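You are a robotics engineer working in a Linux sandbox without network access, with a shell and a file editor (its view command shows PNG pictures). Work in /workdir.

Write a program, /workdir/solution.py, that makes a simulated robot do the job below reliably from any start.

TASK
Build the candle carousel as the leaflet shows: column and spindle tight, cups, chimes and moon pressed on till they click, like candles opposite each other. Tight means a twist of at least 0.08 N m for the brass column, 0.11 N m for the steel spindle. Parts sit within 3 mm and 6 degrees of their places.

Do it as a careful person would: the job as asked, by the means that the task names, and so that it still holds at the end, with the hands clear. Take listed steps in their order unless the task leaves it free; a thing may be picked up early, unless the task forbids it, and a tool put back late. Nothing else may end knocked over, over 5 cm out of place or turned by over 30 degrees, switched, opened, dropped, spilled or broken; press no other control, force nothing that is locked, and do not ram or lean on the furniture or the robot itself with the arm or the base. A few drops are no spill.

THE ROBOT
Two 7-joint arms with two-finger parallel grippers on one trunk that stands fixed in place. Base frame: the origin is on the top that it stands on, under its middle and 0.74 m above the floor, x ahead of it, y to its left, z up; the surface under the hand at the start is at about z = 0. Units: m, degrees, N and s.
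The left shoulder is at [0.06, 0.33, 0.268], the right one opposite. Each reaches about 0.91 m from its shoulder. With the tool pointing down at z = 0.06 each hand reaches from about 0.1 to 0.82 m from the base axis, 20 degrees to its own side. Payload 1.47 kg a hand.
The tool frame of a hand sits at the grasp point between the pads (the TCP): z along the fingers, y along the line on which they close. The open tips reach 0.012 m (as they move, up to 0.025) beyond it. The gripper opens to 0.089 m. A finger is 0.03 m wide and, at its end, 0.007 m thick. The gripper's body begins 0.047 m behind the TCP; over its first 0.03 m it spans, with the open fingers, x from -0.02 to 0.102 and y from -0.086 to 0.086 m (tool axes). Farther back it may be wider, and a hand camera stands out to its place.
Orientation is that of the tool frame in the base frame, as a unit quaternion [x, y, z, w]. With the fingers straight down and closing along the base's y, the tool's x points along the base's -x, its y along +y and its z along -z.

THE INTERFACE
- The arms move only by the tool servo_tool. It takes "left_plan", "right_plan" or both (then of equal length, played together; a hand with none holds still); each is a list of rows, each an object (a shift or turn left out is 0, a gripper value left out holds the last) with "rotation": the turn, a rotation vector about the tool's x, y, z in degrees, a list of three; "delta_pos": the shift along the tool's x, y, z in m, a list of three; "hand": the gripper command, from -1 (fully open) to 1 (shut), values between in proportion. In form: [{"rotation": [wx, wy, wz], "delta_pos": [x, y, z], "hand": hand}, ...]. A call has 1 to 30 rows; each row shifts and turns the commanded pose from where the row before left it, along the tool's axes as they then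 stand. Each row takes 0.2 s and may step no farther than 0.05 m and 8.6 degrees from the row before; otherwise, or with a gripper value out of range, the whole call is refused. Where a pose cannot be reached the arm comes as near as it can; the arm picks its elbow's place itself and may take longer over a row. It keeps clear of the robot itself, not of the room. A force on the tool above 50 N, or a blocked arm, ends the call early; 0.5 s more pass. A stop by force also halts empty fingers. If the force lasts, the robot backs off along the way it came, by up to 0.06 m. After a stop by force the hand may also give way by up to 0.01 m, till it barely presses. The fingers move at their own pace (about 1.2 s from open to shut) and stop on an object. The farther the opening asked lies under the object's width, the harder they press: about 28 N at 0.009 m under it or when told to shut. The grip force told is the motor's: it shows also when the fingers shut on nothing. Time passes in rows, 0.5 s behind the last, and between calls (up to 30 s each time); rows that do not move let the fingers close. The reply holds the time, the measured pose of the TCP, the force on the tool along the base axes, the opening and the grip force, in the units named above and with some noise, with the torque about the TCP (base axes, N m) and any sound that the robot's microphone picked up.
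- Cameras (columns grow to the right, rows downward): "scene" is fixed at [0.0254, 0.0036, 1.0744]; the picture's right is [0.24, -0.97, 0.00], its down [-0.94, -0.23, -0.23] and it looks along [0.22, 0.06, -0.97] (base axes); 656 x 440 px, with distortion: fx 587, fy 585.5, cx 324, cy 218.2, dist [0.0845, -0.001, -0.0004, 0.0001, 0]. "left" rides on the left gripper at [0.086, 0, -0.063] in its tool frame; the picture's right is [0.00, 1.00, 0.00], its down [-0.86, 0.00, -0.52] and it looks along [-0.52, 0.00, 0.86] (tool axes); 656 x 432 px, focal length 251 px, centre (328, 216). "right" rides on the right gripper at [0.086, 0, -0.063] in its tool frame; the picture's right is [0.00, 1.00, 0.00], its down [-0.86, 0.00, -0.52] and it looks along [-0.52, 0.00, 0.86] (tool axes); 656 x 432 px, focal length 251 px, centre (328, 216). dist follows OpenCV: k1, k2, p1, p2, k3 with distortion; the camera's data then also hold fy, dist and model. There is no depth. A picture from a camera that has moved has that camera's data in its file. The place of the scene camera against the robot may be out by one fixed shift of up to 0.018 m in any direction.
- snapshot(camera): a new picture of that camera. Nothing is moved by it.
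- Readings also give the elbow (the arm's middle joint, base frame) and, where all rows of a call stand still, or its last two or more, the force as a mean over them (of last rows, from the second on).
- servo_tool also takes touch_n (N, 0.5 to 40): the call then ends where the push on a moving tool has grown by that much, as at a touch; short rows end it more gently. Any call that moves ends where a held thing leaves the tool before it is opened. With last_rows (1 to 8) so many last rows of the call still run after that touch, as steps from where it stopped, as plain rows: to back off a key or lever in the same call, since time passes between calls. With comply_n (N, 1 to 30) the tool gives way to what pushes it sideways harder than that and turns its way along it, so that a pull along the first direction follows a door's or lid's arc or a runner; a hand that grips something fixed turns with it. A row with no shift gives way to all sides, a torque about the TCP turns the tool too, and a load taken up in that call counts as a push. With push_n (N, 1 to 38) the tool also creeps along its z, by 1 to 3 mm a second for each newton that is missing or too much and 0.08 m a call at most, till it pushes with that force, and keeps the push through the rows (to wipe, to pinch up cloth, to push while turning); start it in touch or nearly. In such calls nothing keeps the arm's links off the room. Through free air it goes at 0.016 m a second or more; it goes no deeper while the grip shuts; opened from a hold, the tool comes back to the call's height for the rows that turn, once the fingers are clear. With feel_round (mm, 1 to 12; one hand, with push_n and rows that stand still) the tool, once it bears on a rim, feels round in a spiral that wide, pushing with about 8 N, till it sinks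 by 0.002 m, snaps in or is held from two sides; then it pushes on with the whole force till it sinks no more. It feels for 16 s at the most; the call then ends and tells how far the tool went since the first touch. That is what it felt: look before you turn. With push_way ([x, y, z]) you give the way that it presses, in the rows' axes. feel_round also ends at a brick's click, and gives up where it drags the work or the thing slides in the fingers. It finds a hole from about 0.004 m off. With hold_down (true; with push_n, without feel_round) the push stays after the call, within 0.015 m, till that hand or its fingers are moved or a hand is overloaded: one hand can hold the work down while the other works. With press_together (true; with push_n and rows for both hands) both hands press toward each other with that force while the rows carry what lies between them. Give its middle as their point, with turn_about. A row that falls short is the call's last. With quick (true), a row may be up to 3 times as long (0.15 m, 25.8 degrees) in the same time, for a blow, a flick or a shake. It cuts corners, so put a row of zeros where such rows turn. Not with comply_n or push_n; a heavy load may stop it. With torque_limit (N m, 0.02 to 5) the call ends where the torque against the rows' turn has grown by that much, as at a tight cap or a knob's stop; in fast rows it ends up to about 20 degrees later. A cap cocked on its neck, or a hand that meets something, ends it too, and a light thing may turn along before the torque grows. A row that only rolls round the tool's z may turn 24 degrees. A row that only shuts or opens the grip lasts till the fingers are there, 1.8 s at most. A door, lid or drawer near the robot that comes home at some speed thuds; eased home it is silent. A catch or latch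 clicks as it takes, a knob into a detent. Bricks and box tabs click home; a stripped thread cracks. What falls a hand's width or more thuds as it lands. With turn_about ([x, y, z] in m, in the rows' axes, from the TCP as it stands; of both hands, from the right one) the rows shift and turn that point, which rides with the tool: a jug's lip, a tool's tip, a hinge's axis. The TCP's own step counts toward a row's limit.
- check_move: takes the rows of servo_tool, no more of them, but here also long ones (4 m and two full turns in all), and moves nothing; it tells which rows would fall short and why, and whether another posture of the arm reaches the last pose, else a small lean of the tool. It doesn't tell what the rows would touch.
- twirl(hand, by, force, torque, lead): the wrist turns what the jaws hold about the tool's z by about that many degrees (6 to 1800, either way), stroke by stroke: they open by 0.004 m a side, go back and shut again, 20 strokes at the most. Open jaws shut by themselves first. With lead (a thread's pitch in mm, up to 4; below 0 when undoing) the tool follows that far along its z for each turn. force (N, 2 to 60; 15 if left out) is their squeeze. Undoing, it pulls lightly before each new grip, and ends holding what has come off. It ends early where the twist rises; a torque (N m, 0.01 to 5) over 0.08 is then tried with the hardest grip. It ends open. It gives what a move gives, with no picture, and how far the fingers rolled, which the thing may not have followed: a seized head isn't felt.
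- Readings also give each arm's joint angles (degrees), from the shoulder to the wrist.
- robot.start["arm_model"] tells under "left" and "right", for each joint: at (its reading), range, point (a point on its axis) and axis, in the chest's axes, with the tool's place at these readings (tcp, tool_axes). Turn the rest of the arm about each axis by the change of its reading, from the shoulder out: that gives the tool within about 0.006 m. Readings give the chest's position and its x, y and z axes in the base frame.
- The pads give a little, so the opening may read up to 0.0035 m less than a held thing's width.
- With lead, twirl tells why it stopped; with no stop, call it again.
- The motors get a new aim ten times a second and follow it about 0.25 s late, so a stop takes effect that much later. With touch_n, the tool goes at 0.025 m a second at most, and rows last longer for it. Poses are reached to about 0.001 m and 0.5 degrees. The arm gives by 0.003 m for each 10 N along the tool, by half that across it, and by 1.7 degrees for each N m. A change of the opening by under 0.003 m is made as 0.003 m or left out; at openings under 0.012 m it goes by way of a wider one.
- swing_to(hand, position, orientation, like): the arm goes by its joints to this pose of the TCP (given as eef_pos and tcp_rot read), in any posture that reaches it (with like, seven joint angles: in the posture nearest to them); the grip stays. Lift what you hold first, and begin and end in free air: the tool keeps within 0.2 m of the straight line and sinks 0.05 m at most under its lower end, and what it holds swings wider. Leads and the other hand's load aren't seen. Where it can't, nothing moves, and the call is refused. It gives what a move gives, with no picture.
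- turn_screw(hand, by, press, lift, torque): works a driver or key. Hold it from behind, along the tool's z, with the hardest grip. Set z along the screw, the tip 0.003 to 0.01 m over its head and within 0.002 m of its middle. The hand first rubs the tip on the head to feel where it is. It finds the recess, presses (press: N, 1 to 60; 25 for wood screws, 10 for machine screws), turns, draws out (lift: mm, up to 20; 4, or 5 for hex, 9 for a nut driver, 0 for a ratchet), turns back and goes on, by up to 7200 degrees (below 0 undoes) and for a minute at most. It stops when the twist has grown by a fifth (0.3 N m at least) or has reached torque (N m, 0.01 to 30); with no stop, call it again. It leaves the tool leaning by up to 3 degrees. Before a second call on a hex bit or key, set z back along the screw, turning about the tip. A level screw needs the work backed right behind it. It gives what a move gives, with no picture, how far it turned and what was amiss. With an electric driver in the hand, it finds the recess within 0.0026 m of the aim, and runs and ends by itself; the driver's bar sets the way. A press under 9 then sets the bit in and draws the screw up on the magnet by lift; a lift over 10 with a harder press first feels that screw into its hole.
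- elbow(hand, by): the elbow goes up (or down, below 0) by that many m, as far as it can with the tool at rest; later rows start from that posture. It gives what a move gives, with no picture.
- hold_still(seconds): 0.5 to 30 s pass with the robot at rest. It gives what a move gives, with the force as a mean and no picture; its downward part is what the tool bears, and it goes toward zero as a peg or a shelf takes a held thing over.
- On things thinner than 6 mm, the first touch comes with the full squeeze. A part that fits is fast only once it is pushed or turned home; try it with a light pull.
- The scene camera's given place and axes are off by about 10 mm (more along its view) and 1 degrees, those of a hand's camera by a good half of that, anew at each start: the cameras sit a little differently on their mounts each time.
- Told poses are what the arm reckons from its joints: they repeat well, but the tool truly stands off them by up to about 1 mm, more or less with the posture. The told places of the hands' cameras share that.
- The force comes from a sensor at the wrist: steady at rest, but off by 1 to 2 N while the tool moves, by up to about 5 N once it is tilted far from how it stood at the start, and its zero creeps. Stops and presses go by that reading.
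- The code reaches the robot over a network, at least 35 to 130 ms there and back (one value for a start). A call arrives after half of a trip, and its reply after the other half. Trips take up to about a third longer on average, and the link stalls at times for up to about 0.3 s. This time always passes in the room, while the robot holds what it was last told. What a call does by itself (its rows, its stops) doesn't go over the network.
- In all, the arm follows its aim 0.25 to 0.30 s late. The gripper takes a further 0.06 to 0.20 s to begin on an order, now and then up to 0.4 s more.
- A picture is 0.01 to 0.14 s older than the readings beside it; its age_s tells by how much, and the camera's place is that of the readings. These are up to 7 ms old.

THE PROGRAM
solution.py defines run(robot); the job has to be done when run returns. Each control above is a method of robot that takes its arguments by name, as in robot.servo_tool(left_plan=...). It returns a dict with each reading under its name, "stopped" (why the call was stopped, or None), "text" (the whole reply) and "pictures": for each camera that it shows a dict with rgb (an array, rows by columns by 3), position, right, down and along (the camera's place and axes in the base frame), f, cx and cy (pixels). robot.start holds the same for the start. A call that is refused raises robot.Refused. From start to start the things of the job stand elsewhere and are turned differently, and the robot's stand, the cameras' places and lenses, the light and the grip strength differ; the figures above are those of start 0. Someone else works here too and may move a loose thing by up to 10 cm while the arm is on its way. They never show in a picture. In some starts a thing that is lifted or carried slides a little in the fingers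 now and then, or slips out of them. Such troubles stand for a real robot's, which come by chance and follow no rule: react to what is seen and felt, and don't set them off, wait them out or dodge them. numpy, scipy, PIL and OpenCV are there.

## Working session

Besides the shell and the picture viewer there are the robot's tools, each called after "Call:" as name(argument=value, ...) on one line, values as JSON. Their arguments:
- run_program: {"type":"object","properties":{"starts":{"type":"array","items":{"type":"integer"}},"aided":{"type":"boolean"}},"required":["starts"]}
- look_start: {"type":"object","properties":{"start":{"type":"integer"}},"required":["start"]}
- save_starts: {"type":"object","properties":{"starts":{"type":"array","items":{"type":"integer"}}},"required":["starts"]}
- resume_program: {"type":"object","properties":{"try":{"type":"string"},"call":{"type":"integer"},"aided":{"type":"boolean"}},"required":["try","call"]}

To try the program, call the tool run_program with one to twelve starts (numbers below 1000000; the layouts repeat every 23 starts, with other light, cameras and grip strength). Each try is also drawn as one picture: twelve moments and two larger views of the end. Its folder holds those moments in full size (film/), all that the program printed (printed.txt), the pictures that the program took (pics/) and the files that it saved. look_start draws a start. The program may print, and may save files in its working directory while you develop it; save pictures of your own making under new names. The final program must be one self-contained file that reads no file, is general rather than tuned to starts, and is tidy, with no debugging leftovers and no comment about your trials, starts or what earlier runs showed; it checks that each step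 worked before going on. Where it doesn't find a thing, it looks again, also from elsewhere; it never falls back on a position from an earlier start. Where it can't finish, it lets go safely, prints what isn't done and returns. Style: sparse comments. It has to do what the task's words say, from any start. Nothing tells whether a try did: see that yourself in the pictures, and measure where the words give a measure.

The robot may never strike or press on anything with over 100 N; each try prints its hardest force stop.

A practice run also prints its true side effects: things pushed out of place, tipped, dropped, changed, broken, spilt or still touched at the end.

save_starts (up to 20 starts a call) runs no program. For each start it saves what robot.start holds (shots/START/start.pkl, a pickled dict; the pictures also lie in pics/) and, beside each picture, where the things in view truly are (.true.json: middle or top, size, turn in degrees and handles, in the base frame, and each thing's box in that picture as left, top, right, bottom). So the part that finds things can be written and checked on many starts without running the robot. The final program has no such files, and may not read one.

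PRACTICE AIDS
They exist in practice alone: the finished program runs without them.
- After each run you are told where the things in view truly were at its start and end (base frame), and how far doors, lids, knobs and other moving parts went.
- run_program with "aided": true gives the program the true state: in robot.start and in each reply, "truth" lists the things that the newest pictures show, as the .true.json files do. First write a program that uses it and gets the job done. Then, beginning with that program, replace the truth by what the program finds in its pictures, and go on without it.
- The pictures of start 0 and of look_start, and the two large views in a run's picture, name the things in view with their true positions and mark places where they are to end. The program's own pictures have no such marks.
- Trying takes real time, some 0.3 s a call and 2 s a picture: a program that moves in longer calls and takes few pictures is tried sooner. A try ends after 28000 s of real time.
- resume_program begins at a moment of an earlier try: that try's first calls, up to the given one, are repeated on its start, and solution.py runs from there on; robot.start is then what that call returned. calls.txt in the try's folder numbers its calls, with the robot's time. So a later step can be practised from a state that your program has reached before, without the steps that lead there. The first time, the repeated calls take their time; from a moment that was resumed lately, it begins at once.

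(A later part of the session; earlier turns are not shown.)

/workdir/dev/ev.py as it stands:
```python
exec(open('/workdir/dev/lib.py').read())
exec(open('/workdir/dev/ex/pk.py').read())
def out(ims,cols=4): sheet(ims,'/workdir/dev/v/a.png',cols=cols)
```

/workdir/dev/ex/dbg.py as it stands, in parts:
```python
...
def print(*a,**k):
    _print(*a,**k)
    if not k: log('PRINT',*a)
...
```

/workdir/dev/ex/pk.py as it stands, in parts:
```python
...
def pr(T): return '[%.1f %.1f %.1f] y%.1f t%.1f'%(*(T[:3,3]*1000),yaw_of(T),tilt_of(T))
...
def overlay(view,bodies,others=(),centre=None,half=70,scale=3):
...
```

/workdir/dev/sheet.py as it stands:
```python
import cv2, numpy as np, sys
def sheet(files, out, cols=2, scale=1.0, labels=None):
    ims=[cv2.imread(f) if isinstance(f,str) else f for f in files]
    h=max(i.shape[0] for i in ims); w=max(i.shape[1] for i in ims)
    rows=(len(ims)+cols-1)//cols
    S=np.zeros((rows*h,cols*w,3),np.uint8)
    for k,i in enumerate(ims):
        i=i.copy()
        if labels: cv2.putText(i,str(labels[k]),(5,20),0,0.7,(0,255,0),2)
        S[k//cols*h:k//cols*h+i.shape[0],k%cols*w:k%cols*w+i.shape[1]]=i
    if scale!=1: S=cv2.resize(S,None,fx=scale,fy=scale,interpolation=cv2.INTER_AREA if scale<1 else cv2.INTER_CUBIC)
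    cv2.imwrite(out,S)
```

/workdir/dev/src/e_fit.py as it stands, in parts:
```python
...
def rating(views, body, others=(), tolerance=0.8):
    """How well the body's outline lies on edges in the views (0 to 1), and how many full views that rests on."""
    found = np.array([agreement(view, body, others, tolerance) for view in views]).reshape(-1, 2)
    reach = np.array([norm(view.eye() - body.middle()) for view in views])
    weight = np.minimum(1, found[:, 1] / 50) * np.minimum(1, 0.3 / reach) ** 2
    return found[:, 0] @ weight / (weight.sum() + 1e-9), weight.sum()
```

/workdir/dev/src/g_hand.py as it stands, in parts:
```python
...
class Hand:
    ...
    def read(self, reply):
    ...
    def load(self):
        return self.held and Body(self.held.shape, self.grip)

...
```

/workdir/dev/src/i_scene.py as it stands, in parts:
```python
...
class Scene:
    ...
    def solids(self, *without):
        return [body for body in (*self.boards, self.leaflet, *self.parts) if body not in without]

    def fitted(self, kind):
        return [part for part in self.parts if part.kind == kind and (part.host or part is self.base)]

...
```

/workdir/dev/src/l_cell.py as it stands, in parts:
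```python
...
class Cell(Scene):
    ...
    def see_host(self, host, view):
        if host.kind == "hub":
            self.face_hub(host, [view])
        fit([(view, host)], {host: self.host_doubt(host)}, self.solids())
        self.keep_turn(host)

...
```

```bash
cd /workdir && cat dev/ex/pk.py | head -40; grep -n "def overlay" -A22 dev/lib.py; grep -v '  \. ' runs/028_start1/log.txt | awk '/fetch hub/{f=1} f' | cut -c1-190 | head -130
```

```text
import pickle,io,os,time,traceback,glob
_G=globals(); _KEYS={}
def _keyed(name):
    f=_G[name]
    def g(*a,**k):
        r=f(*a,**k); _KEYS[id(r)]=(name,a,k); return r
    _G[name]=g
_keyed('shape_of'); _keyed('gripper_shape')
class _P(pickle.Pickler):
    def persistent_id(s,o):
        if isinstance(o,type) and _G.get(o.__name__) is o and o.__module__==Cell.__module__: return ('class',o.__name__)
        if id(o) in _KEYS and isinstance(o,Solid): return ('call',)+_KEYS[id(o)]
        if type(o).__name__=='Rec': return ('robot',)
        if isinstance(o,np.ndarray) and o.ndim==3 and o.shape[0]>400 and id(o) in _FILES: return ('rgb',_FILES[id(o)])
_FILES={}
class _U(pickle.Unpickler):
    robot=None; cache={}
    def persistent_load(s,p):
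        if p[0]=='class': return _G[p[1]]
        if p[0]=='call': return _G[p[1]](*p[2],**p[3])
        if p[0]=='robot': return s.robot
        if p[0]=='rgb':
            a=cv2.GaussianBlur(cv2.imread(p[1])[:,:,::-1].astype(np.float32),(0,0),0.6); _FILES[id(a)]=p[1]; return a
def dump(o,f):
    with open(f,'wb') as h: _P(h,4).dump(o)
def load(pat,robot=None):
    u=_U(open(sorted(glob.glob(pat if pat[0]=='/' else '/workdir/runs/'+pat))[0],'rb')); u.robot=robot; return u.load()
def pr(T): return '[%.1f %.1f %.1f] y%.1f t%.1f'%(*(T[:3,3]*1000),yaw_of(T),tilt_of(T))
def dv(A,B): return '[%.1f %.1f %.1f | %.1f %.1f %.1f]'%tuple(untwist(inv(A)@B)*np.r_[[1000]*3,[57.3]*3])
def overlay(view,bodies,others=(),centre=None,half=70,scale=3):
    c=view.project(bodies[0].middle()) if centre is None else np.array(centre,float)
    o=np.round(np.clip(c,0,view.size)-half); M=np.array([[scale,0,-o[0]*scale],[0,scale,-o[1]*scale]],float)
    im=cv2.warpAffine(view.rgb[:,:,::-1].copy(),M,(int(2*half*scale),)*2,flags=cv2.INTER_CUBIC)
    im=(255*np.clip(im/255,0,1)**0.8).astype(np.uint8)
    for b in bodies:
        idx,outer=view.contour(b,list(others)+list(bodies),200)
        if len(idx)==0: continue
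        _,uv,n=view.lines(b,idx)
        for p,k in zip((uv-o)*scale,outer>0.5): cv2.circle(im,(int(p[0]*8),int(p[1]*8)),7,(255,0,0) if k else (0,160,0),-1,cv2.LINE_AA,3)
    return cv2.rotate(im,cv2.ROTATE_180)
#718 t1085 > fetch hub
#718 t1085 > inspect hub
#724 t1094 < inspect 2 views m0.69 -> [424.9 -169.4 17.3] y173.8 t0.3 m0.69 moved [-0.5 0.6 -0.1 | -0.5 0.5 0.4] TRUE d[-0.  -0.5 -1. ] y-96.0 t0 
#724 t1094 > pick right hub
#728 t1099 > approach right hub
#734 t1106 > follow_slide right
#734 t1106 < follow_slide 0.76 slid [-0.4 0.6 -0.0 | -0.1 0.0 0.0] 
#734 t1106 < pick grasp [ 0.  0. 28.] w6.0 fam (0, 1) lean 0 
#734 t1106 < fetch right cpu 1.2
#734 t1106 > place right
#734 t1106 > bring right
#737 t1109 > check_carousel
#737 t1109 < check_carousel True [293.2 36.0 -0.0] y34.0 t0.2 0.80/1.00 
#737 t1109 > follow_slide right
#737 t1109 < follow_slide 0.77 slid [-0.4 0.6 -0.0 | -0.1 0.0 0.0] 
#743 t1118 > follow_slide right
#743 t1118 < follow_slide 0.75 slid [-0.4 0.6 -0.0 | -0.1 0.0 0.0] 
#743 t1118 > measure right spindle
#743 t1118 < measure 0.75 slid [-0.3 0.7 0.4 | -0.2 -0.3 -0.1] host [294.1 35.6 102.7] y125.1 t0.2 0.81 
#743 t1118 > insert right spindle
#745 t1124 < insert True left [ 0.2  0.7 -0.3] 
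#753 t1136 > sits hub
#753 t1136 < sits True [293.2 36.5 158.0] y-174.7 t0.4 0.46 TRUE d[-0.8 -1.4 -0.4] y-84.0 t0 
#753 t1136 > fetch vane
#753 t1136 > inspect vane
#758 t1141 < inspect 2 views m0.75 -> [509.9 -230.0 21.6] y-179.0 t27.4 m0.55 moved [0.1 0.0 2.3 | -2.9 2.4 0.7] TRUE d[-1.  -0.6 -0.9] y180.0 t27 
#758 t1141 > pick right vane
#761 t1146 > approach right vane
#767 t1152 > follow_slide right
#767 t1152 < follow_slide 0.82 slid [-2.5 0.2 1.1 | 0.4 -1.0 0.1] 
#767 t1152 < pick grasp [5. 0. 9.] w5.8 fam (1, 1) lean 31 
#767 t1152 < fetch right cpu 1.2
#767 t1152 > place right
#767 t1152 > bring right
#770 t1156 > check_carousel
#770 t1156 < check_carousel True [293.6 35.9 0.0] y34.1 t0.2 0.85/1.00 
#770 t1156 > follow_slide right
#770 t1156 < follow_slide 0.89 slid [-2.5 0.2 1.1 | 0.4 -1.0 0.1] 
#771 t1157 travel left False cpu 1.5
#774 t1161 > follow_slide right
#774 t1161 < follow_slide 0.76 slid [-2.5 0.2 1.1 | 0.4 -1.0 0.1] 
#774 t1161 > measure right hub
#774 t1161 < measure 0.76 slid [-0.6 0.1 0.6 | 0.5 -0.6 0.5] host [294.5 37.1 157.4] y-174.5 t0.3 0.78 
#774 t1161 > insert right hub
#776 t1166 < insert True left [ 0.1  0.6 -0. ] 
#782 t1171 > sits vane
#782 t1171 < sits True [274.9 34.7 178.7] y-174.5 t0.3 0.26 TRUE d[ 1.  -1.5  4. ] y-175.0 t5 
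#782 t1171 > fetch vane
#782 t1171 > inspect vane
#787 t1179 < inspect 2 views m0.69 -> [173.2 -333.2 12.5] y-48.3 t28.7 m0.70 moved [-0.1 -0.5 -0.6 | -0.4 -0.2 0.4] TRUE d[ 0.1 -0.6 -1.2] y-48.0 t29 
#787 t1179 > pick right vane
#790 t1182 > approach right vane
#796 t1189 > follow_slide right
#796 t1189 < follow_slide 0.68 slid [-2.7 0.2 -1.4 | 0.8 0.3 -0.4] 
#796 t1189 < pick grasp [5. 0. 9.] w5.8 fam (0, -1) lean 40 
#796 t1189 < fetch right cpu 1.2
#796 t1189 > place right
#796 t1189 > bring right
#798 t1191 > check_carousel
#798 t1191 < check_carousel True [294.1 36.2 0.0] y34.1 t0.2 0.82/1.00 
#798 t1191 > follow_slide right
#798 t1191 < follow_slide 0.76 slid [-2.7 0.2 -1.4 | 0.8 0.3 -0.4] 
#800 t1192 > check_carousel
#800 t1192 < check_carousel True [293.8 36.1 0.0] y34.2 t0.2 0.79/1.00 
#800 t1192 > follow_slide right
#800 t1192 < follow_slide 0.74 slid [-2.7 0.2 -1.4 | 0.8 0.3 -0.4] 
#802 t1194 > check_carousel
#802 t1194 < check_carousel True [294.2 36.1 -0.0] y34.1 t0.2 0.81/1.00 
#802 t1194 > follow_slide right
#802 t1194 < follow_slide 0.76 slid [-2.7 0.2 -1.4 | 0.8 0.3 -0.4] 
#804 t1195 > check_carousel
#804 t1195 < check_carousel True [293.3 35.4 -0.0] y34.1 t0.2 0.80/1.00 
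#804 t1195 > follow_slide right
#804 t1195 < follow_slide 0.75 slid [-2.7 0.2 -1.4 | 0.8 0.3 -0.4] 
#804 t1195 < bring TROUBLE the carousel doesn't stand still
#804 t1195 < place TROUBLE the carousel doesn't stand still
#804 t1195 PRINT vane: the carousel doesn't stand still; trying again
#804 t1195 > recover
#804 t1195 > set_down right
#810 t1207 > search
#810 t1207 < search [] 
#810 t1207 > fetch vane
#810 t1207 > inspect vane
#814 t1212 < inspect 2 views m0.70 GONE 
#814 t1212 > search
#814 t1212 > identify
#814 t1212 < identify 2 views, missing [] cpu 5.2
#814 t1212 > inspect vane
#818 t1222 < inspect 2 views m0.43 GONE 
#826 t1232 > identify
#826 t1232 < identify 4 views, missing [] cpu 8.0
#826 t1232 > inspect vane
#830 t1249 < inspect 2 views m0.54 -> [374.8 -201.3 19.9] y-20.5 t88.5 m0.50 moved [0.2 -0.2 1.0 | 1.8 -0.3 1.7] TRUE d[-0.1 -0.3 -2.3] y-11.0 t90 
#830 t1249 < search [] cpu 14.9
#830 t1249 > inspect vane
#839 t1265 < inspect 2 views m0.54 GONE 
#839 t1265 > search
#839 t1265 > identify
#839 t1265 < identify 2 views, missing [] cpu 5.1
#839 t1265 > inspect vane
#846 t1285 < inspect 2 views m0.54 -> [496.9 -395.5 2.5] y155.4 t89.3 m0.56 moved [-0.2 1.9 0.6 | 4.6 1.0 -2.6] TRUE d[-0.7 -0.9 -1. ] y167.0 t90 
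#846 t1285 < search [] cpu 5.8
#846 t1285 > inspect vane
#851 t1294 < inspect 2 views m0.71 -> [360.3 -289.1 18.7] y-90.5 t3.0 m0.72 moved [0.8 0.3 -0.8 | -1.3 -0.4 -0.3] TRUE d[ 0.3 -0.3  4.8] y-90.0 t3 
#851 t1294 > pick right vane
#854 t1296 > approach right vane
#860 t1302 > follow_slide right
#860 t1302 < follow_slide 0.72 slid [-0.4 -0.0 0.5 | 0.0 0.2 0.1] 
#860 t1302 < pick grasp [5. 0. 9.] w5.8 fam (0, -1) lean 31 
#860 t1302 < fetch right cpu 22.8
#860 t1302 > place right
#860 t1302 > bring right
#862 t1305 > check_carousel
#862 t1305 < check_carousel True [294.1 36.0 -0.0] y34.1 t0.2 0.82/1.00 
#862 t1305 > follow_slide right
#862 t1305 < follow_slide 0.76 slid [-0.4 -0.0 0.5 | 0.0 0.2 0.1] 
#864 t1307 > check_carousel
#864 t1307 < check_carousel True [293.7 36.3 -0.0] y34.1 t0.2 0.78/1.00 
#864 t1307 > follow_slide right
#864 t1307 < follow_slide 0.72 slid [-0.4 -0.0 0.5 | 0.0 0.2 0.1] 
#866 t1309 > check_carousel
#866 t1309 < check_carousel True [293.9 35.9 -0.1] y34.1 t0.2 0.82/1.00 
#866 t1309 > follow_slide right
#866 t1309 < follow_slide 0.79 slid [-0.4 -0.0 0.5 | 0.0 0.2 0.1] 
#872 t1318 > follow_slide right
#872 t1318 < follow_slide 0.71 slid [-0.4 -0.0 0.5 | 0.0 0.2 0.1] 
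#872 t1318 > measure right hub
#872 t1318 < measure 0.70 slid [-1.1 -0.1 0.5 | 0.2 0.9 -0.2] host [295.1 36.5 158.2] y-175.3 t2.1 0.67 
#872 t1318 > insert right hub
#880 t1330 < insert True left [-0.9  0.6 -2.2] 
```

```bash
cd /workdir && grep -v '  \. ' runs/028_start1/log.txt | awk '/^#880 /{f=1} f' | grep -v '> \(check_car\|follow_sl\|measure\|insert\|sits\|identify\|inspect\|approach\)' | cut -c1-170 | head -100; ls runs/028_start1/ev | awk '$0>="0790"' | tr '\n' ' '
```

```text
#880 t1330 < insert True left [-0.9  0.6 -2.2] 
#886 t1340 < sits True [309.9 26.7 179.0] y-31.3 t2.1 0.27 TRUE d[ 0.1 -0.   4.2] y-31.0 t5 
#886 t1340 > fetch vane
#891 t1345 < inspect 2 views m0.50 -> [374.9 -201.8 20.6] y-21.9 t90.3 m0.53 moved [0.3 -0.7 -0.5 | -1.8 -0.1 -1.2] TRUE d[-0.1 -0.7 -0.9] y-11.0 t90 
#892 t1349 > pick right vane
#901 t1361 < follow_slide 0.56 slid [1.3 3.4 1.7 | 0.4 0.4 -0.7] 
#901 t1361 < pick grasp [56.   0.   6.8] w1.4 fam None lean 27 
#901 t1361 > hand_over right
#904 t1365 < follow_slide 0.54 slid [1.3 3.4 1.7 | 0.4 0.4 -0.7] 
#916 t1379 < follow_slide 0.74 slid [0.5 0.0 -0.3 | 0.3 -0.2 0.3] 
#916 t1379 < fetch left cpu 3.9
#916 t1379 > place left
#917 t1381 > bring left
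#921 t1388 < check_carousel True [294.1 36.9 -0.1] y34.1 t0.2 0.83/0.80 
#921 t1388 < follow_slide 0.72 slid [0.5 0.0 -0.3 | 0.3 -0.2 0.3] 
#925 t1393 < follow_slide 0.72 slid [0.5 0.0 -0.3 | 0.3 -0.2 0.3] 
#925 t1393 < measure 0.69 slid [-0.9 -0.3 -1.3 | -0.4 -1.5 -0.1] host [294.3 37.6 158.2] y-175.7 t2.6 0.69 
#927 t1397 < insert True left [ 0.1 -0.3 -1.3] 
#933 t1403 < sits False [308.4 49.6 179.2] y40.3 t2.6 0.21 TRUE d[-0.5  0.6  4.7] y40.0 t5 
#933 t1403 > recheck vane
#939 t1413 < check_carousel True [293.2 36.1 0.3] y34.1 t0.2 0.73/1.89 
#939 t1413 < sits True [307.6 48.7 179.6] y40.3 t2.6 0.36 TRUE d[-1.4 -0.3  5. ] y40.0 t5 
#939 t1413 > fetch vane
#944 t1423 < inspect 2 views m0.70 -> [302.0 -288.7 20.3] y-90.2 t2.5 m0.61 moved [0.4 0.2 0.4 | 1.3 0.9 -0.1] TRUE d[ 0.1 -0.   5.6] y-90.0 t3 
#944 t1423 > pick right vane
#953 t1432 < follow_slide 0.74 slid [0.2 0.0 0.5 | 0.1 0.1 0.2] 
#953 t1432 < pick grasp [5. 0. 9.] w5.8 fam (0, -1) lean 32 
#953 t1432 < fetch right cpu 1.0
#953 t1432 > place right
#953 t1432 > bring right
#955 t1435 < check_carousel True [293.1 35.5 0.3] y34.1 t0.2 0.71/1.00 
#955 t1435 < follow_slide 0.70 slid [0.2 0.0 0.5 | 0.1 0.1 0.2] 
#957 t1437 < check_carousel True [292.7 36.2 0.2] y34.0 t0.2 0.89/1.00 
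#957 t1437 < follow_slide 0.70 slid [0.2 0.0 0.5 | 0.1 0.1 0.2] 
#959 t1438 < check_carousel True [293.0 35.7 0.2] y34.1 t0.2 0.74/1.00 
#959 t1438 < follow_slide 0.72 slid [0.2 0.0 0.5 | 0.1 0.1 0.2] 
#961 t1440 < check_carousel True [293.0 36.4 0.2] y34.0 t0.2 0.83/1.00 
#961 t1440 < follow_slide 0.69 slid [0.2 0.0 0.5 | 0.1 0.1 0.2] 
#961 t1440 < bring TROUBLE the carousel doesn't stand still
#961 t1440 < place TROUBLE the carousel doesn't stand still
#961 t1440 PRINT vane: the carousel doesn't stand still; trying again
#961 t1440 > recover
#961 t1440 > set_down right
#967 t1450 > search
#967 t1450 < search [] 
#967 t1450 > fetch vane
#974 t1460 < inspect 2 views m0.56 -> [497.6 -394.4 1.8] y156.5 t89.6 m0.59 moved [-0.6 0.6 -1.2 | -0.2 -0.7 0.4] TRUE d[-0.2 -0.3 -1.9] y167.0 t90 
#974 t1460 > drag right vane
#982 t1479 < fetch None cpu 4.1
#982 t1479 > fetch vane
#986 t1485 < inspect 2 views m0.61 GONE 
#986 t1485 > search
#986 t1485 < identify 2 views, missing [] cpu 5.5
#987 t1494 < inspect 0 views m0.49 GONE 
#997 t1510 < identify 4 views, missing [] cpu 6.9
#1001 t1522 < inspect 2 views m0.44 GONE 
#1001 t1522 < search ['vane'] cpu 13.9
#1010 t1537 < inspect 2 views m0.59 GONE 
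#1010 t1537 > search
#1010 t1537 < identify 2 views, missing [] cpu 4.6
#1017 t1557 < inspect 2 views m0.54 -> [497.1 -394.2 2.7] y156.0 t89.8 m0.56 moved [-0.1 -0.0 -0.0 | 0.7 0.2 -0.5] TRUE d[-0.6 -1.1 -0.7] y167.0 t90 
#1022 t1563 < inspect 2 views m0.40 GONE 
#1030 t1575 < identify 4 views, missing [] cpu 5.3
#1034 t1586 < inspect 2 views m0.41 -> [369.6 -199.2 19.9] y-129.7 t90.6 m0.53 moved [2.3 -1.9 0.2 | 0.4 0.0 -0.1] TRUE d[-0.  -0.8 -1.5] y-119.0 t90 
#1034 t1586 < search [] cpu 12.3
#1038 t1590 < inspect 2 views m0.53 GONE 
#1038 t1590 > search
#1038 t1590 < identify 2 views, missing [] cpu 4.6
#1045 t1608 < inspect 2 views m0.43 GONE 
#1056 t1623 < identify 4 views, missing [] cpu 7.1
#1062 t1642 < inspect 2 views m0.60 -> [369.9 -199.0 20.0] y-129.8 t89.8 m0.54 moved [-0.5 1.8 1.7 | 6.2 -0.4 -2.5] TRUE d[ 0.2 -0.6 -1.4] y-119.0 t90 
#1062 t1642 < search [] cpu 14.0
#1066 t1647 < inspect 2 views m0.54 -> [368.9 -199.2 21.2] y-127.7 t87.0 m0.46 moved [0.9 -1.1 -0.8 | 2.9 -0.5 1.2] TRUE d[-0.6 -1.  -0.9] y-119.0 t90 
#1067 t1651 > pick right vane
#1077 t1666 < follow_slide 0.56 slid [-0.8 0.4 1.3 | 0.2 1.5 -1.4] 
#1077 t1666 < pick grasp [56.   0.   6.8] w1.4 fam None lean 33 
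#1077 t1666 > hand_over right
#1081 t1672 < follow_slide 0.63 slid [-0.6 -2.0 -0.0 | 0.4 0.4 0.5] 
#1092 t1683 < follow_slide 0.75 slid [-0.7 -0.0 -0.5 | -0.3 -0.0 0.0] 
#1092 t1683 < fetch left cpu 45.3
#1092 t1683 > place left
#1093 t1688 > bring left
#1096 t1692 < check_carousel True [293.0 35.4 0.3] y34.0 t0.2 0.90/0.74 
#1096 t1692 < follow_slide 0.75 slid [9.2 0.1 -5.6 | 0.5 11.9 0.4] 
#1098 t1694 < check_carousel True [293.5 34.9 0.3] y34.0 t0.2 0.89/0.72 
#1098 t1694 < follow_slide 0.80 slid [6.9 -0.0 -4.3 | 0.5 13.3 0.6] 
#1102 t1697 < follow_slide 0.56 slid [6.9 -0.0 -4.3 | 0.5 13.3 0.6] 
#1102 t1697 < measure 0.54 slid [5.1 0.0 -2.3 | 0.9 14.4 1.3] host [292.9 35.9 158.4] y-176.2 t2.8 0.67 
#1115 t1714 < insert False left [ 1.  -0.3 18. ] 
#1118 t1719 < follow_slide 0.46 slid [5.1 0.0 -2.3 | 0.9 14.4 1.3] 
#1118 t1719 < measure 0.39 slid [2.3 -0.1 -1.4 | 0.5 11.1 1.5] host [293.2 36.4 158.4] y-174.8 t3.2 0.62 
#1147 t1756 PRINT ERR TimeoutError('cap') [('place', 2137), ('insert', 2059), ('move', 930), ('line', 927), ('servo', 914), ('call', 1696)]
#1147 t1756 PRINT end: unfitted 3 calls 1147 t 1756 wall 2502 cpu 166
0796_follow_slide.pkl 0796_place.pkl 0798_check_carousel.pkl 0798_follow_slide.pkl 0800_check_carousel.pkl 0800_follow_slide.pkl 0802_check_carousel.pkl 0802_follow_slide.pkl 0804_check_carousel.pkl 0804_follow_slide.pkl 0810_fetch.pkl 0814_identify.pkl 0826_identify.pkl 0839_identify.pkl 0851_pick.pkl 0860_follow_slide.pkl 0860_place.pkl 0862_check_carousel.pkl 0862_follow_slide.pkl 0864_check_carousel.pkl 0864_follow_slide.pkl 0866_check_carousel.pkl 0866_follow_slide.pkl 0872_follow_slide.pkl 0872_insert.pkl 0872_measure.pkl 0886_fetch.pkl 0886_sits.pkl 0892_pick.pkl 0901_follow_slide.pkl 0901_hand_over.pkl 0904_follow_slide.pkl 0916_follow_slide.pkl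 0916_place.pkl 0921_check_carousel.pkl 0921_follow_slide.pkl 0925_follow_slide.pkl 0925_insert.pkl 0925_measure.pkl 0933_sits.pkl 0939_check_carousel.pkl 0939_fetch.pkl 0939_sits.pkl 0944_pick.pkl 0953_follow_slide.pkl 0953_place.pkl 0955_check_carousel.pkl 0955_follow_slide.pkl 0957_check_carousel.pkl 0957_follow_slide.pkl 0959_check_carousel.pkl 0959_follow_slide.pkl 0961_check_carousel.pkl 0961_follow_slide.pkl 0967_fetch.pkl 0982_fetch.pkl 0986_identify.pkl 0997_identify.pkl 1010_identify.pkl 1030_identify.pkl 1038_identify.pkl 1056_identify.pkl 1067_pick.pkl 1077_follow_slide.pkl 1077_hand_over.pkl 1081_follow_slide.pkl 1092_follow_slide.pkl 1092_place.pkl 1096_check_carousel.pkl 1096_follow_slide.pkl 1098_check_carousel.pkl 1098_follow_slide.pkl 1102_follow_slide.pkl 1102_insert.pkl 1102_measure.pkl 1118_follow_slide.pkl 1118_insert.pkl 1118_measure.pkl 
```

```bash
cd /workdir && cat > /tmp/a.py <<'E'
exec(open('/workdir/dev/ev.py').read())
ims=[]
for n in ('0798','0800','0802','0804','0955','0957','0959','0961'):
    c,a,k=load('028_start1/ev/%s_follow_slide.pkl'%n)
    hand,views=a; hub=c.fitted('hub')[0]
    b=hub.T.copy()
    c.see_host(hub,views[0])
    print(n,pr(b),'->',pr(hub.T),rating(views,hub,c.solids()))
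    ims.append(overlay(views[0],[hub,*c.fitted('vane'),hand.held],c.solids(),None,110,1.6))
out(ims)
E
python3 /tmp/a.py
```

```text
0798 [294.2 36.9 158.0] y-174.5 t0.3 -> [293.0 34.7 157.9] y-161.9 t4.0 (np.float64(0.599579304163329), np.float64(0.7))
0800 [293.3 35.6 158.0] y-161.9 t4.0 -> [293.9 36.5 157.9] y-174.4 t0.1 (np.float64(0.612183823186189), np.float64(0.88))
0802 [294.2 36.7 158.0] y-174.4 t0.1 -> [293.4 34.7 157.8] y-164.4 t3.8 (np.float64(0.5513068011235309), np.float64(0.72))
0804 [292.8 35.0 158.0] y-164.5 t3.8 -> [293.8 36.2 157.9] y-175.1 t0.5 (np.float64(0.5748097349574546), np.float64(0.96))
0955 [293.3 36.9 158.3] y-175.8 t2.6 -> [293.5 36.6 158.2] y158.2 t2.4 (np.float64(0.5321152403780487), np.float64(0.88))
0957 [292.6 37.5 158.2] y158.2 t2.4 -> [292.6 36.5 158.0] y-176.5 t2.6 (np.float64(0.8617703168959979), np.float64(0.68))
0959 [292.4 36.8 158.2] y-176.5 t2.6 -> [292.8 35.8 158.1] y161.8 t2.4 (np.float64(0.6178221328948875), np.float64(0.76))
0961 [292.3 37.1 158.2] y161.8 t2.4 -> [292.7 36.3 158.1] y-176.6 t3.2 (np.float64(0.8047118989519152), np.float64(0.68))
```

View /workdir/dev/v/a.png

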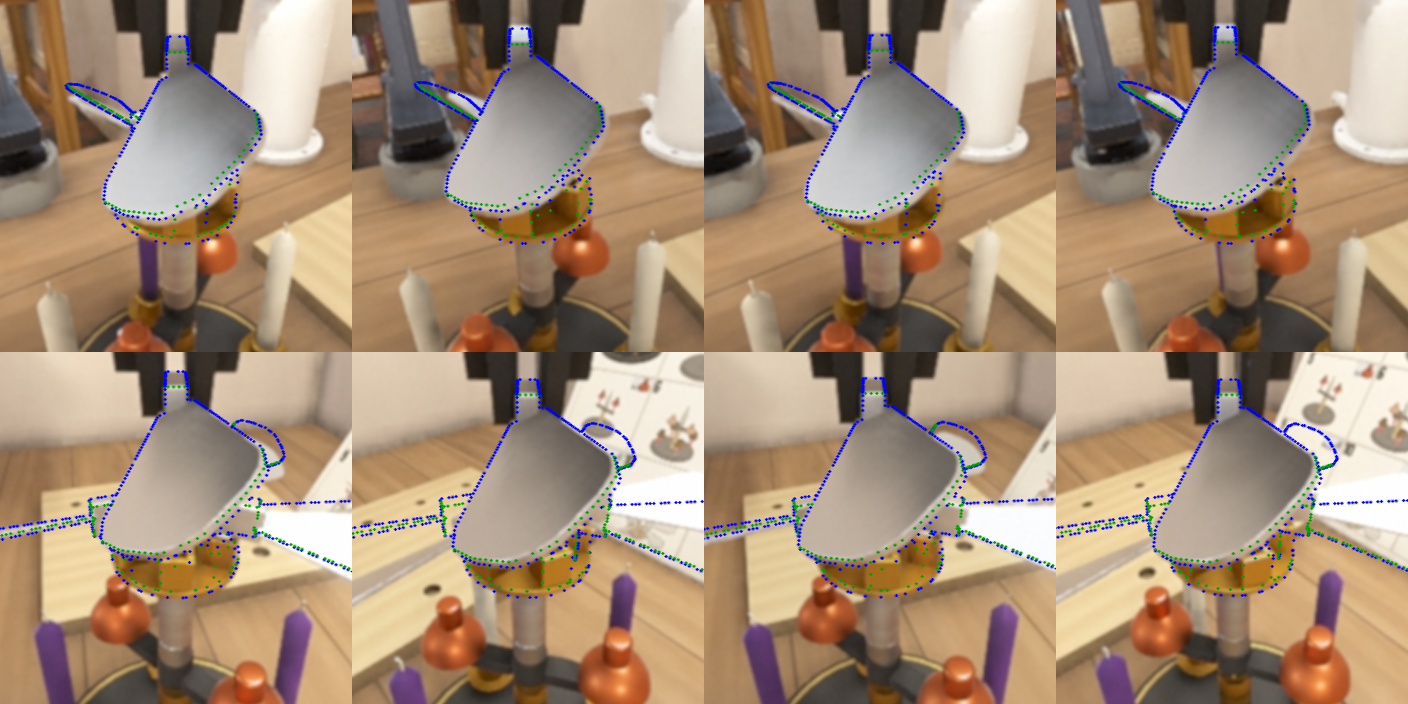

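```bash
cd /workdir && cat > /tmp/a.py <<'E'
exec(open('/workdir/dev/ev.py').read())
ims=[]
for n in ('0892','1067'):
    c,a,k=load('028_start1/ev/%s_pick.pkl'%n)
    hand,part,views=a[:3]
    for v in views:
        print(n,pr(part.T),rating([v],part,c.solids()))
        ims.append(overlay(v,[part],c.solids(),None,85,2))
for n in ('0901','0904','1096','1118'):
    c,a,k=load('028_start1/ev/%s_follow_slide.pkl'%n)
    hand,views=a
    ims.append(overlay(views[-1],[hand.held],c.solids(),None,170 if n<'1000' else 113.5,1 if n<'1000' else 1.5))
out([cv2.resize(i,(340,340)) for i in ims])
E
python3 /tmp/a.py
```

```text
0892 [374.9 -201.8 20.6] y-21.9 t90.3 (np.float64(0.54537257019326), np.float64(1.0))
0892 [374.9 -201.8 20.6] y-21.9 t90.3 (np.float64(0.6191369286934424), np.float64(1.0))
1067 [368.9 -199.2 21.2] y-127.7 t87.0 (np.float64(0.3836291076025762), np.float64(1.0))
1067 [368.9 -199.2 21.2] y-127.7 t87.0 (np.float64(0.63157762736273), np.float64(1.0))
```

View /workdir/dev/v/a.png

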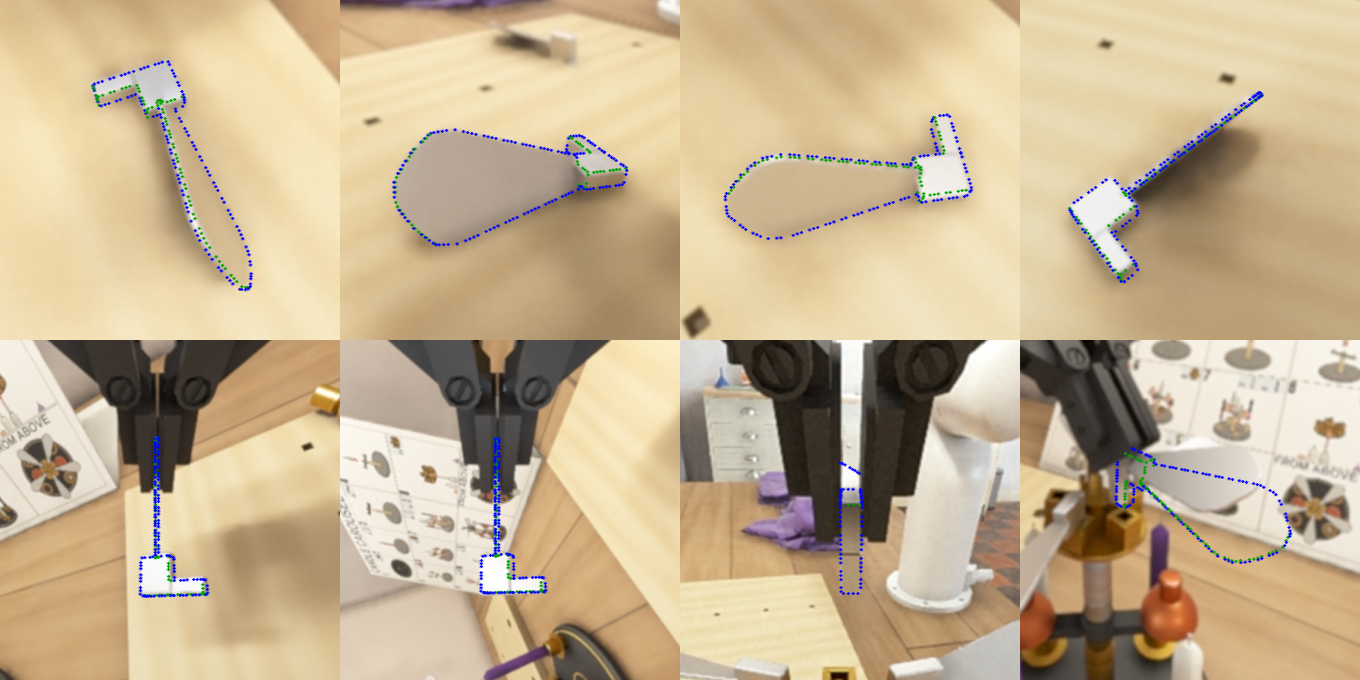

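```bash
cd /workdir && cat > /tmp/a.py <<'E'
exec(open('/workdir/dev/ev.py').read())
ims=[]
for n in ('1092','1096','1098','1102'):
    c,a,k=load('028_start1/ev/%s_follow_slide.pkl'%n)
    hand,views=a
    for v in views:
        ims.append(overlay(v,[hand.held],c.solids(),None,113.5,1.5))
c,a,k=load('028_start1/ev/1081_follow_slide.pkl')
for f in ('1086','1089'):
  pass
out([cv2.resize(i,(340,340)) for i in ims],5)
E
python3 /tmp/a.py; sed -n '/^#1081/,/^#1115/p' runs/028_start1/log.txt | grep '  \. ' | cut -c1-200
```

```text
#1081 t1672   . snap right
#1082 t1675   . swing l [ 301.  -142.1  179.4] F [ 1.2 -0.4  1.1] Mz -0.17 o 13.9 q [ 48   1  11 137 112  27 151] off 7
#1083 t1676   . servo l [ 301.2 -142.   179.8] F [ 1.1 -0.3  1.1] Mz -0.15 o 13.9 
#1084 t1676   . snap left
#1085 t1677   . servo l [ 302.  -164.8  164.4] F [ 0.8 -0.2  1.2] Mz -0.12 o 13.9 
#1086 t1677   . snap left
#1087 t1678   . servo l [ 302.2 -164.2  163.8] F [ 0.8 -0.4  1.2] Mz -0.11 o 13.9 
#1088 t1680   . servo l [ 302.2 -183.4  151.7] F [ 0.9 -0.5  1. ] Mz -0.14 o 13.9 
#1089 t1681   . servo l [ 303.2 -182.8  151.7] F [ 1.  -0.3  1.2] Mz -0.11 o 5.9 
#1090 t1682   . servo r [ 353.  -238.6  125.9] F [ 0.2 -0.2 -0.2] Mz 0.04 o 13.9 
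#1091 t1683   . servo r [ 353.3 -280.8  153.1] F [ 0.3  0.2 -0.4] Mz 0.03 o 13.9 
#1092 t1683   . snap left
#1093 t1688   . swing r [ 300.1 -320.   300. ] F [ 0.1 -0.2 -0.4] Mz 0.00 o 13.9 q [ -5 -49   5 144   4  85 148] off 1
#1094 t1689   . servo l [ 302.8 -182.7  179.7] F [ 1.1 -0.4  1.1] Mz -0.15 o 5.9 
#1095 t1692   . swing l [290.6  20.7 258.5] F [ 0.5 -0.2  0.6] Mz -0.03 o 5.9 q [ 26 -26  12 141  37  61  96] off 2
#1096 t1692   . snap left
#1097 t1694   . swing l [295.1  35.7 259.7] F [ 0.5 -0.2  0.7] Mz -0.05 o 5.9 q [ 30 -28   2 146  46  61  85] off 0
#1098 t1694   . snap left
#1099 t1696   . servo l [295.6  34.8 228.6] F [ 0.4 -0.2  0.8] Mz -0.05 o 5.9 
#1100 t1697   . swing r [290.6 -21.  296.4] F [ 0.3 -0.1 -0.2] Mz 0.04 o 13.9 q [ 32 -38   6 150  46  51 103] off 1
#1101 t1697   . snap right
#1102 t1697   . snap left
#1103 t1700   . servo l [295.6  32.9 224.4] F [ 0.7 -0.1  0.9] Mz -0.05 o 5.9 
#1104 t1702   . servo l [296.2  32.8 221.2] F [ 0.8 -0.2  2. ] Mz -0.09 o 5.9  !! stopped in row 5 (left hand): TOUCH; 
#1105 t1702   . servo l [295.7  32.9 224.7] F [ 0.6 -0.2  0.9] Mz -0.06 o 5.9 
#1106 t1703   . servo l [297.2  32.9 224.4] F [ 0.6 -0.2  0.8] Mz -0.06 o 5.9 
#1107 t1705   . servo l [296.9  32.5 221.4] F [ 0.5 -0.2  2.2] Mz -0.08 o 5.9  !! stopped in row 5 (left hand): TOUCH; 
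#1108 t1706   . servo l [296.8  32.4 224.4] F [ 0.9 -0.4  1. ] Mz -0.10 o 5.9 
#1109 t1707   . servo l [296.3  33.2 224.1] F [ 0.8 -0.1  0.9] Mz -0.08 o 5.9 
#1110 t1709   . servo l [296.4  33.1 221.1] F [ 0.5 -0.1  1.9] Mz -0.07 o 5.9  !! stopped in row 5 (left hand): TOUCH; 
#1111 t1709   . servo l [296.6  33.3 224.4] F [ 0.9 -0.2  0.6] Mz -0.09 o 5.9 
#1112 t1711   . servo l [296.4  31.6 224.3] F [ 0.6 -0.3  0.9] Mz -0.04 o 5.9 
#1113 t1712   . servo l [296.   31.8 221.3] F [ 0.6 -0.2  1.9] Mz -0.08 o 5.9  !! stopped in row 5 (left hand): TOUCH; 
#1114 t1713   . servo l [296.7  31.4 224.6] F [ 0.7 -0.3  0.9] Mz -0.08 o 5.9 
#1115 t1714   . servo l [296.5  32.6 226.7] F [ 0.2 -0.2  0.7] Mz -0.03 o 5.9 
```

View /workdir/dev/v/a.png

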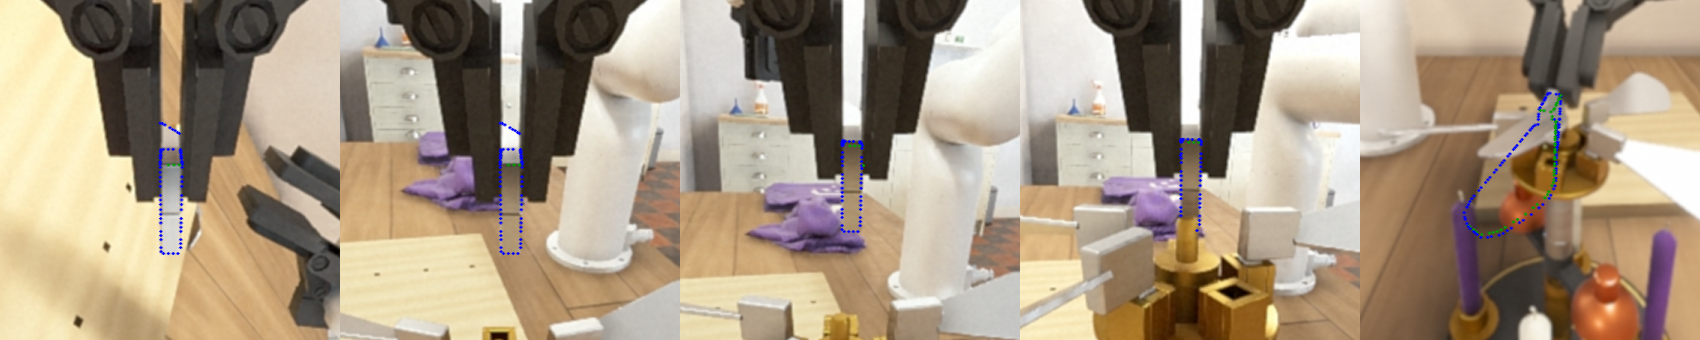

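```bash
cd /workdir; for s in 13 14 19; do echo == $s; grep -v '  \. ' runs/028_start$s/log.txt | grep 'measure [0-9]\|PRINT\|> place\|< insert\|> hand_over' | sed 's/host.*//; s/< measure//; s/< insert//' | awk '{$2=""; printf "%s%s", ($3==">"||$3=="PRINT")?"\n":" ", $0}' | cut -c1-260; done; grep -h 'left the tool\|slip' runs/028_start1[34]/log.txt | cut -c1-260 | head
```

```text
== 13

#104  > place left #111  0.83 slid [1.1 1.2 -0.9 | 0.7 -0.3 0.2] #113  True left [0.2 0.1 3.9]
#186  > hand_over right
#202  > place left #210  0.74 slid [0.6 0.1 -0.2 | 0.4 0.1 -0.1] #212  True left [-0. -0.1 0. ]
#236  > place left #244  0.70 slid [0.1 -1.4 -3.7 | 4.4 -0.1 0.1] #246  True left [ 0.1 -0.3 6.9]
#353  > place right #359  0.89 slid [-0.2 -0.1 -0.2 | 2.0 -1.1 0.2] #379  True left [ 0.5 -0.4 -1.2]
#402  > place right
#403  PRINT chime: the chime slipped out of the fingers; trying again
#431  > place right #437  0.89 slid [1.1 0.9 1.2 | 0.5 0.9 0.1] #457  True left [0.6 0.6 0.5]
#484  > place left #492  0.65 slid [0.2 -0.4 -0.1 | -1.0 0.2 0.2] #519  True left [-0.5 0.3 -0.1]
#544  > place left #550  0.70 slid [0.1 0.2 -0.3 | 0.6 0.4 0.2] #566  True left [-0.1 -0.2 -0.6]
#590  > place left #595  0.70 slid [0.3 -0.6 -1.3 | -0.4 -0.6 0.1] #614  True left [-0.1 -0.2 -1.4]
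#635  > place left #641  0.72 slid [0.1 -1.1 -12.5 | 0.9 -1.0 0.2] #657  TROUBLE the cup didn't click
#657  PRINT cup: the cup didn't click; trying again
#682  > place left #688  0.71 slid [0.0 0.0 -0.7 | -0.1 -0.1 -0.1] #706  True left [-0.1 -0.4 -1.1]
#733  > place left #740  0.74 slid [-1.4 0.2 -1.2 | 0.1 -0.4 0.1] #742  True left [0.6 0.1 0.3]
#769  > place left #777  0.73 slid [-1.0 -0.2 -1.6 | -0.1 -1.1 0.1] #779  True left [ 0.1 -0.3 -0.1]
#808  > place left
#811  PRINT white candle: the left hand found no free way; trying again
#831  > place left #838  0.74 slid [-0.2 -0.7 -1.0 | 0.5 -0.1 0.1] #840  True left [ 0. -0.2 0.4]
#867  > place left #874  0.79 slid [0.6 1.8 -2.1 | -0.5 0.0 -0.2] #876  True left [ 0. -0.9 -0.2]
#899  > place right #907  0.77 slid [-0.8 0.3 -0.6 | 0.4 0.7 0.1] #909  True left [ 0.2 0.1 -0.8]
#928  > place right #934  0.69 slid [-0.2 -0.1 -0.2 | -0.6 4.0 -0.0] #936  True left [-0.3 0.2 -0.9]
#956  > place right #962  0.63 slid [0.3 -0.1 0.8 | 0.1 0.9 -0.2] #973  True left [ 0.4 -0.5 1.2]
#991  > place right #1001  0.42 slid [4.1 0.3 -2.9 | -0.5 19.6 0.5] #1034  False left [ 0.9 0.2 18.5] #1038  0.52 slid [3.2 0.2 -2.7 | -0.9 18.9 1.8] #1081  False left [ 0. 0.4 18.4] #1084  0.68 slid [-0.4 -0.0 -2.1 | -0.9 -2.1 -0.2] #1086  True left [ 0.2 0.3
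#1105  > place right #1113  0.72 slid [-0.0 0.1 0.1 | -0.1 0.5 -0.3] #1115  True left [-0.1 -0.4 0.9]
#1141  > hand_over right
#1156  > place left #1166  0.55 slid [1.1 -0.1 -11.1 | -0.6 -29.0 -0.2] #1168  True left [ 0.5 0.5 -2.1]
#1181  PRINT vane: the vane isn't in its seat; trying again
#1186  PRINT ERR TimeoutError('cap') [('_tr', 2314), ('travel', 1014), ('<genexpr>', 1014), ('glide', 992), ('swing', 977), ('call', 1696)]
#1186  PRINT end: unfitted 2 calls 1186 t 1716 wall 2500 cpu 117
== 14

#76  > place left #83  0.83 slid [1.0 1.0 -0.3 | 0.7 -0.8 -0.1] #88  True left [0.1 0.2 4.1]
#157  > place left #164  0.74 slid [-0.6 -0.1 0.7 | -0.1 0.3 -0.0] #166  True left [ 0.4 -0.2 0.6]
#190  > place left #196  0.57 slid [7.5 -7.4 -0.4 | -7.9 -7.8 -0.3] #198  True left [ 0.9 -1.2 3.2] #210  0.70 slid [1.8 -1.6 -2.4 | 1.4 1.5 -0.6] #212  True left [ 0.7 -0.6 7.1] #224  0.58 slid [0.9 -0.3 -0.4 | 2.1 1.2 -0.7] #226  True left [-1. 0.2 5.7]
#320  > place right #326  0.84 slid [-0.1 -0.2 0.4 | 0.3 0.6 -0.1] #349  True left [-0.1 0.8 -1.6]
#371  PRINT chime: the chime slipped out of the fingers; trying again
#398  > place right #404  0.84 slid [0.1 0.2 -0.4 | -0.4 1.0 0.0] #422  True left [0.1 0.4 1.1]
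#449  > place left #456  0.74 slid [0.0 0.3 0.3 | 0.4 0.1 0.1] #476  True left [ 0.3 0.2 -0.4]
#503  > place left #509  0.70 slid [0.3 0.2 -0.7 | -0.2 0.6 -0.1] #524  True left [-0.4 -0.1 -0.5]
#548  > place left #554  0.59 slid [0.0 0.2 -0.6 | 0.6 -0.0 -0.1] #574  True left [ 0.2 0. -1.2]
#600  > place left #607  0.65 slid [0.1 0.2 -4.1 | -0.4 -0.8 0.1] #627  True left [ 0.4 -0.1 -4.1]
#652  > place left #658  0.69 slid [-0.8 -1.0 -0.4 | -0.4 -0.2 0.2] #660  True left [0.1 0.3 0.1]
#683  > place left #691  0.75 slid [1.6 -1.1 -1.4 | -0.1 -0.2 0.2] #693  True left [-0. -0.1 0. ]
#720  > place left #728  0.64 slid [1.2 0.8 -1.8 | 0.2 0.3 -0.1] #730  True left [ 0.3 0. -1.5]
#759  > place left #767  0.72 slid [-0.6 -1.9 -1.8 | -0.3 -0.1 -0.1] #769  True left [ 0.2 -0.7 -0.5]
#793  > place right #800  0.76 slid [-0.1 -1.9 -3.4 | -3.6 0.3 1.0] #802  True left [ 0.5 -0.1 -0.1]
#825  > place right
#826  PRINT vane: the vane slipped out of the fingers; trying again
#854  > place right #863  0.67 slid [-0.4 0.1 1.0 | 0.0 0.2 -0.3] #876  False left [ 0.3 -0.1 19.1] #882  0.67 slid [0.6 -0.1 1.5 | -0.2 -0.0 0.1] #884  True left [0.4 0. 0. ]
#927  > place right #935  0.71 slid [0.4 -0.1 -0.1 | -0.3 -0.3 -0.0] #937  True left [ 0.5 0.5 -0.9]
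#966  > place right #972  0.71 slid [-1.2 0.2 -0.0 | -0.7 -2.4 0.7] #974  True left [ 0.6 0.1 -1.3]
#1014  > hand_over right
#1030  > place left
#1048  PRINT vane: the carousel wasn't found; trying again
#1144  > place right
#1151  PRINT vane: the right hand was stopped: stopped in row 5 (right hand): the force on the tool passed its limit at 64 N (the readings are from after the stop); the commanded pose is now the measured one; trying again
#1154  PRINT vane: the right hand was stopped: stopped in row 4 (right hand): the force on the tool passed its limit at 50 N (the readings are from after the stop); the commanded pose is now the measured one; trying again
#1157  PRINT vane: the right hand was stopped: stopped in row 5 (right hand): the force on the tool passed its limit at 72 N (the readings are from after the stop); the commanded pose is now the measured one; trying again
#1160  PRINT vane: the right hand was stopped: stopped in row 5 (right hand): the force on the tool passed its limit at 60 N (the readings are from after the stop); the commanded pose is now the measured one; trying again
#1163  PRINT vane: the right hand was stopped: stopped in row 4 (right hand): the force on the tool passed its limit at 50 N (the readings are from after the stop); the commanded pose is now the measured one; trying again
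#1166  PRINT vane: the right hand was stopped: stopped in row 5 (right hand): the force on the tool passed its limit at 74 N (the readings are from after the stop); the commanded pose is now the measured one; trying again
#1166  PRINT ERR TimeoutError('troubles') [('run', 2339), ('run', 2197), ('build', 2180), ('counted', 2334)]
#1166  PRINT end: unfitted 3 calls 1166 t 1784 wall 2496 cpu 153
== 19

#116  > place left #124  0.80 slid [-0.9 1.3 -0.4 | 0.8 0.7 0.0] #126  True left [0.3 0.1 4.1]
#190  > place right #196  0.78 slid [-0.2 0.1 -0.7 | 0.3 0.2 -0.0] #198  True left [-0.5 -0. 0.5]
#223  > place left #229  0.54 slid [1.5 -0.0 -0.8 | -0.9 1.6 0.3] #231  True left [1. 0.3 4.8]
#316  > place right #322  0.87 slid [-0.4 -0.9 0.9 | -0.5 0.5 0.1] #340  True left [-0. 0.2 0.5]
#363  > place right #372  0.80 slid [-0.1 0.1 0.3 | -0.8 2.1 0.0] #391  True left [0.6 0.9 0.7]
#420  > place left #427  0.65 slid [0.3 -0.2 0.8 | 0.2 0.5 0.0] #446  True left [-0. -0.2 0.7]
#471  > place left #478  0.77 slid [0.2 0.1 -0.9 | -0.0 -0.2 -0.1] #493  True left [ 0.1 -0.2 -1. ]
#520  > place left #526  0.58 slid [0.1 -0.2 -0.2 | -0.6 -0.3 -0.1] #537  True left [ 0.2 -0.2 -0.5]
#562  > place left #571  0.64 slid [0.4 0.1 -1.1 | -0.3 0.2 -0.0] #582  True left [ 0.6 -0.9 -1.5]
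#606  > place left #613  0.70 slid [-0.7 -2.1 -5.8 | 2.7 0.3 -0.2] #646  False left [ 0.5 0.5 20.2] #650  0.72 slid [-0.8 3.6 -1.3 | 2.9 0.5 -0.1] #652  True left [ 0.1 -0.3 -0.9]
#682  > place left #693  0.73 slid [-0.7 -1.2 -1.6 | 0.4 -0.2 0.1] #701  True left [-0.3 0. -0.6]
#727  > place left #734  0.67 slid [-1.6 0.6 -1.3 | 0.3 0.4 0.2] #736  True left [ 0.2 -0.1 -0.4]
#762  > place left #768  0.71 slid [0.4 -0.3 -0.7 | -0.9 -0.2 -0.0] #776  True left [-0.4 -0.3 -0.6]
#798  > place right #805  0.77 slid [-0.2 0.2 0.3 | -0.1 0.4 -0.2] #807  True left [ 0.2 0.7 -0.2]
#850  PRINT vane: the vane doesn't come to lie well; trying again
#894  > place right #901  0.75 slid [-2.0 -0.0 -0.8 | 0.4 -0.2 0.2] #903  True left [ 0.7 -0.3 -1.3]
#958  > place right #968  0.63 slid [0.2 -0.2 -1.2 | -0.6 0.5 0.4] #970  True left [-0.2 0.1 -1. ]
#996  > place right #1003  0.73 slid [-1.5 -0.1 0.7 | -0.1 0.4 0.2] #1005  True left [ 0.4 -0.1 -0.4]
#1025  > place right #1032  0.57 slid [-0.1 0.0 -1.2 | -0.1 -0.3 0.7] #1038  True left [-0.7 -0.7 -0.1]
#1058  > place right #1066  0.68 slid [-0.8 0.0 -0.5 | 0.3 -0.3 0.2] #1068  True left [ 0.4 -0.3 -0.4]
#1092  > hand_over right
#1109  > place left #1118  0.74 slid [-0.7 -0.5 -2.3 | -0.1 2.1 -0.7] #1131  True left [ 0.3 0.2 -0.2]
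#1138  PRINT end: unfitted 0 calls 1138 t 1755 wall 2444 cpu 131
#403 t662   . swing r [ 395.9 -259.6  217.3] F [-1.   2.2 -0.7] Mz 0.03 o 0.0 q [ 19 -24  -6 142  -3  62 -36] off 31 !! heard: thud | stopped (right hand): the held thing left the tool; =
#403 t662 < bring TROUBLE the chime slipped out of the fingers
#403 t662 < place TROUBLE the chime slipped out of the fingers
#403 t662 PRINT chime: the chime slipped out of the fingers; trying again
#371 t624   . servo r [ 339.3 -328.6  168.1] F [-0.1  1.5 -0.3] Mz 0.00 o 0.0  !! stopped in row 4 (right hand): the held thing left the tool; =
#371 t624 < pick TROUBLE the chime slipped out of the fingers
#371 t624 < fetch TROUBLE the chime slipped out of the fingers
#371 t624 PRINT chime: the chime slipped out of the fingers; trying again
#826 t1234   . swing r [ 442.5 -204.2  213.4] F [0.6 1.8 1.8] Mz 0.06 o 0.0 q [ -1 -13   4 136  35  61  74] off 16 !! stopped (right hand): the held thing left the tool; =
#826 t1234 < bring TROUBLE the vane slipped out of the fingers
```

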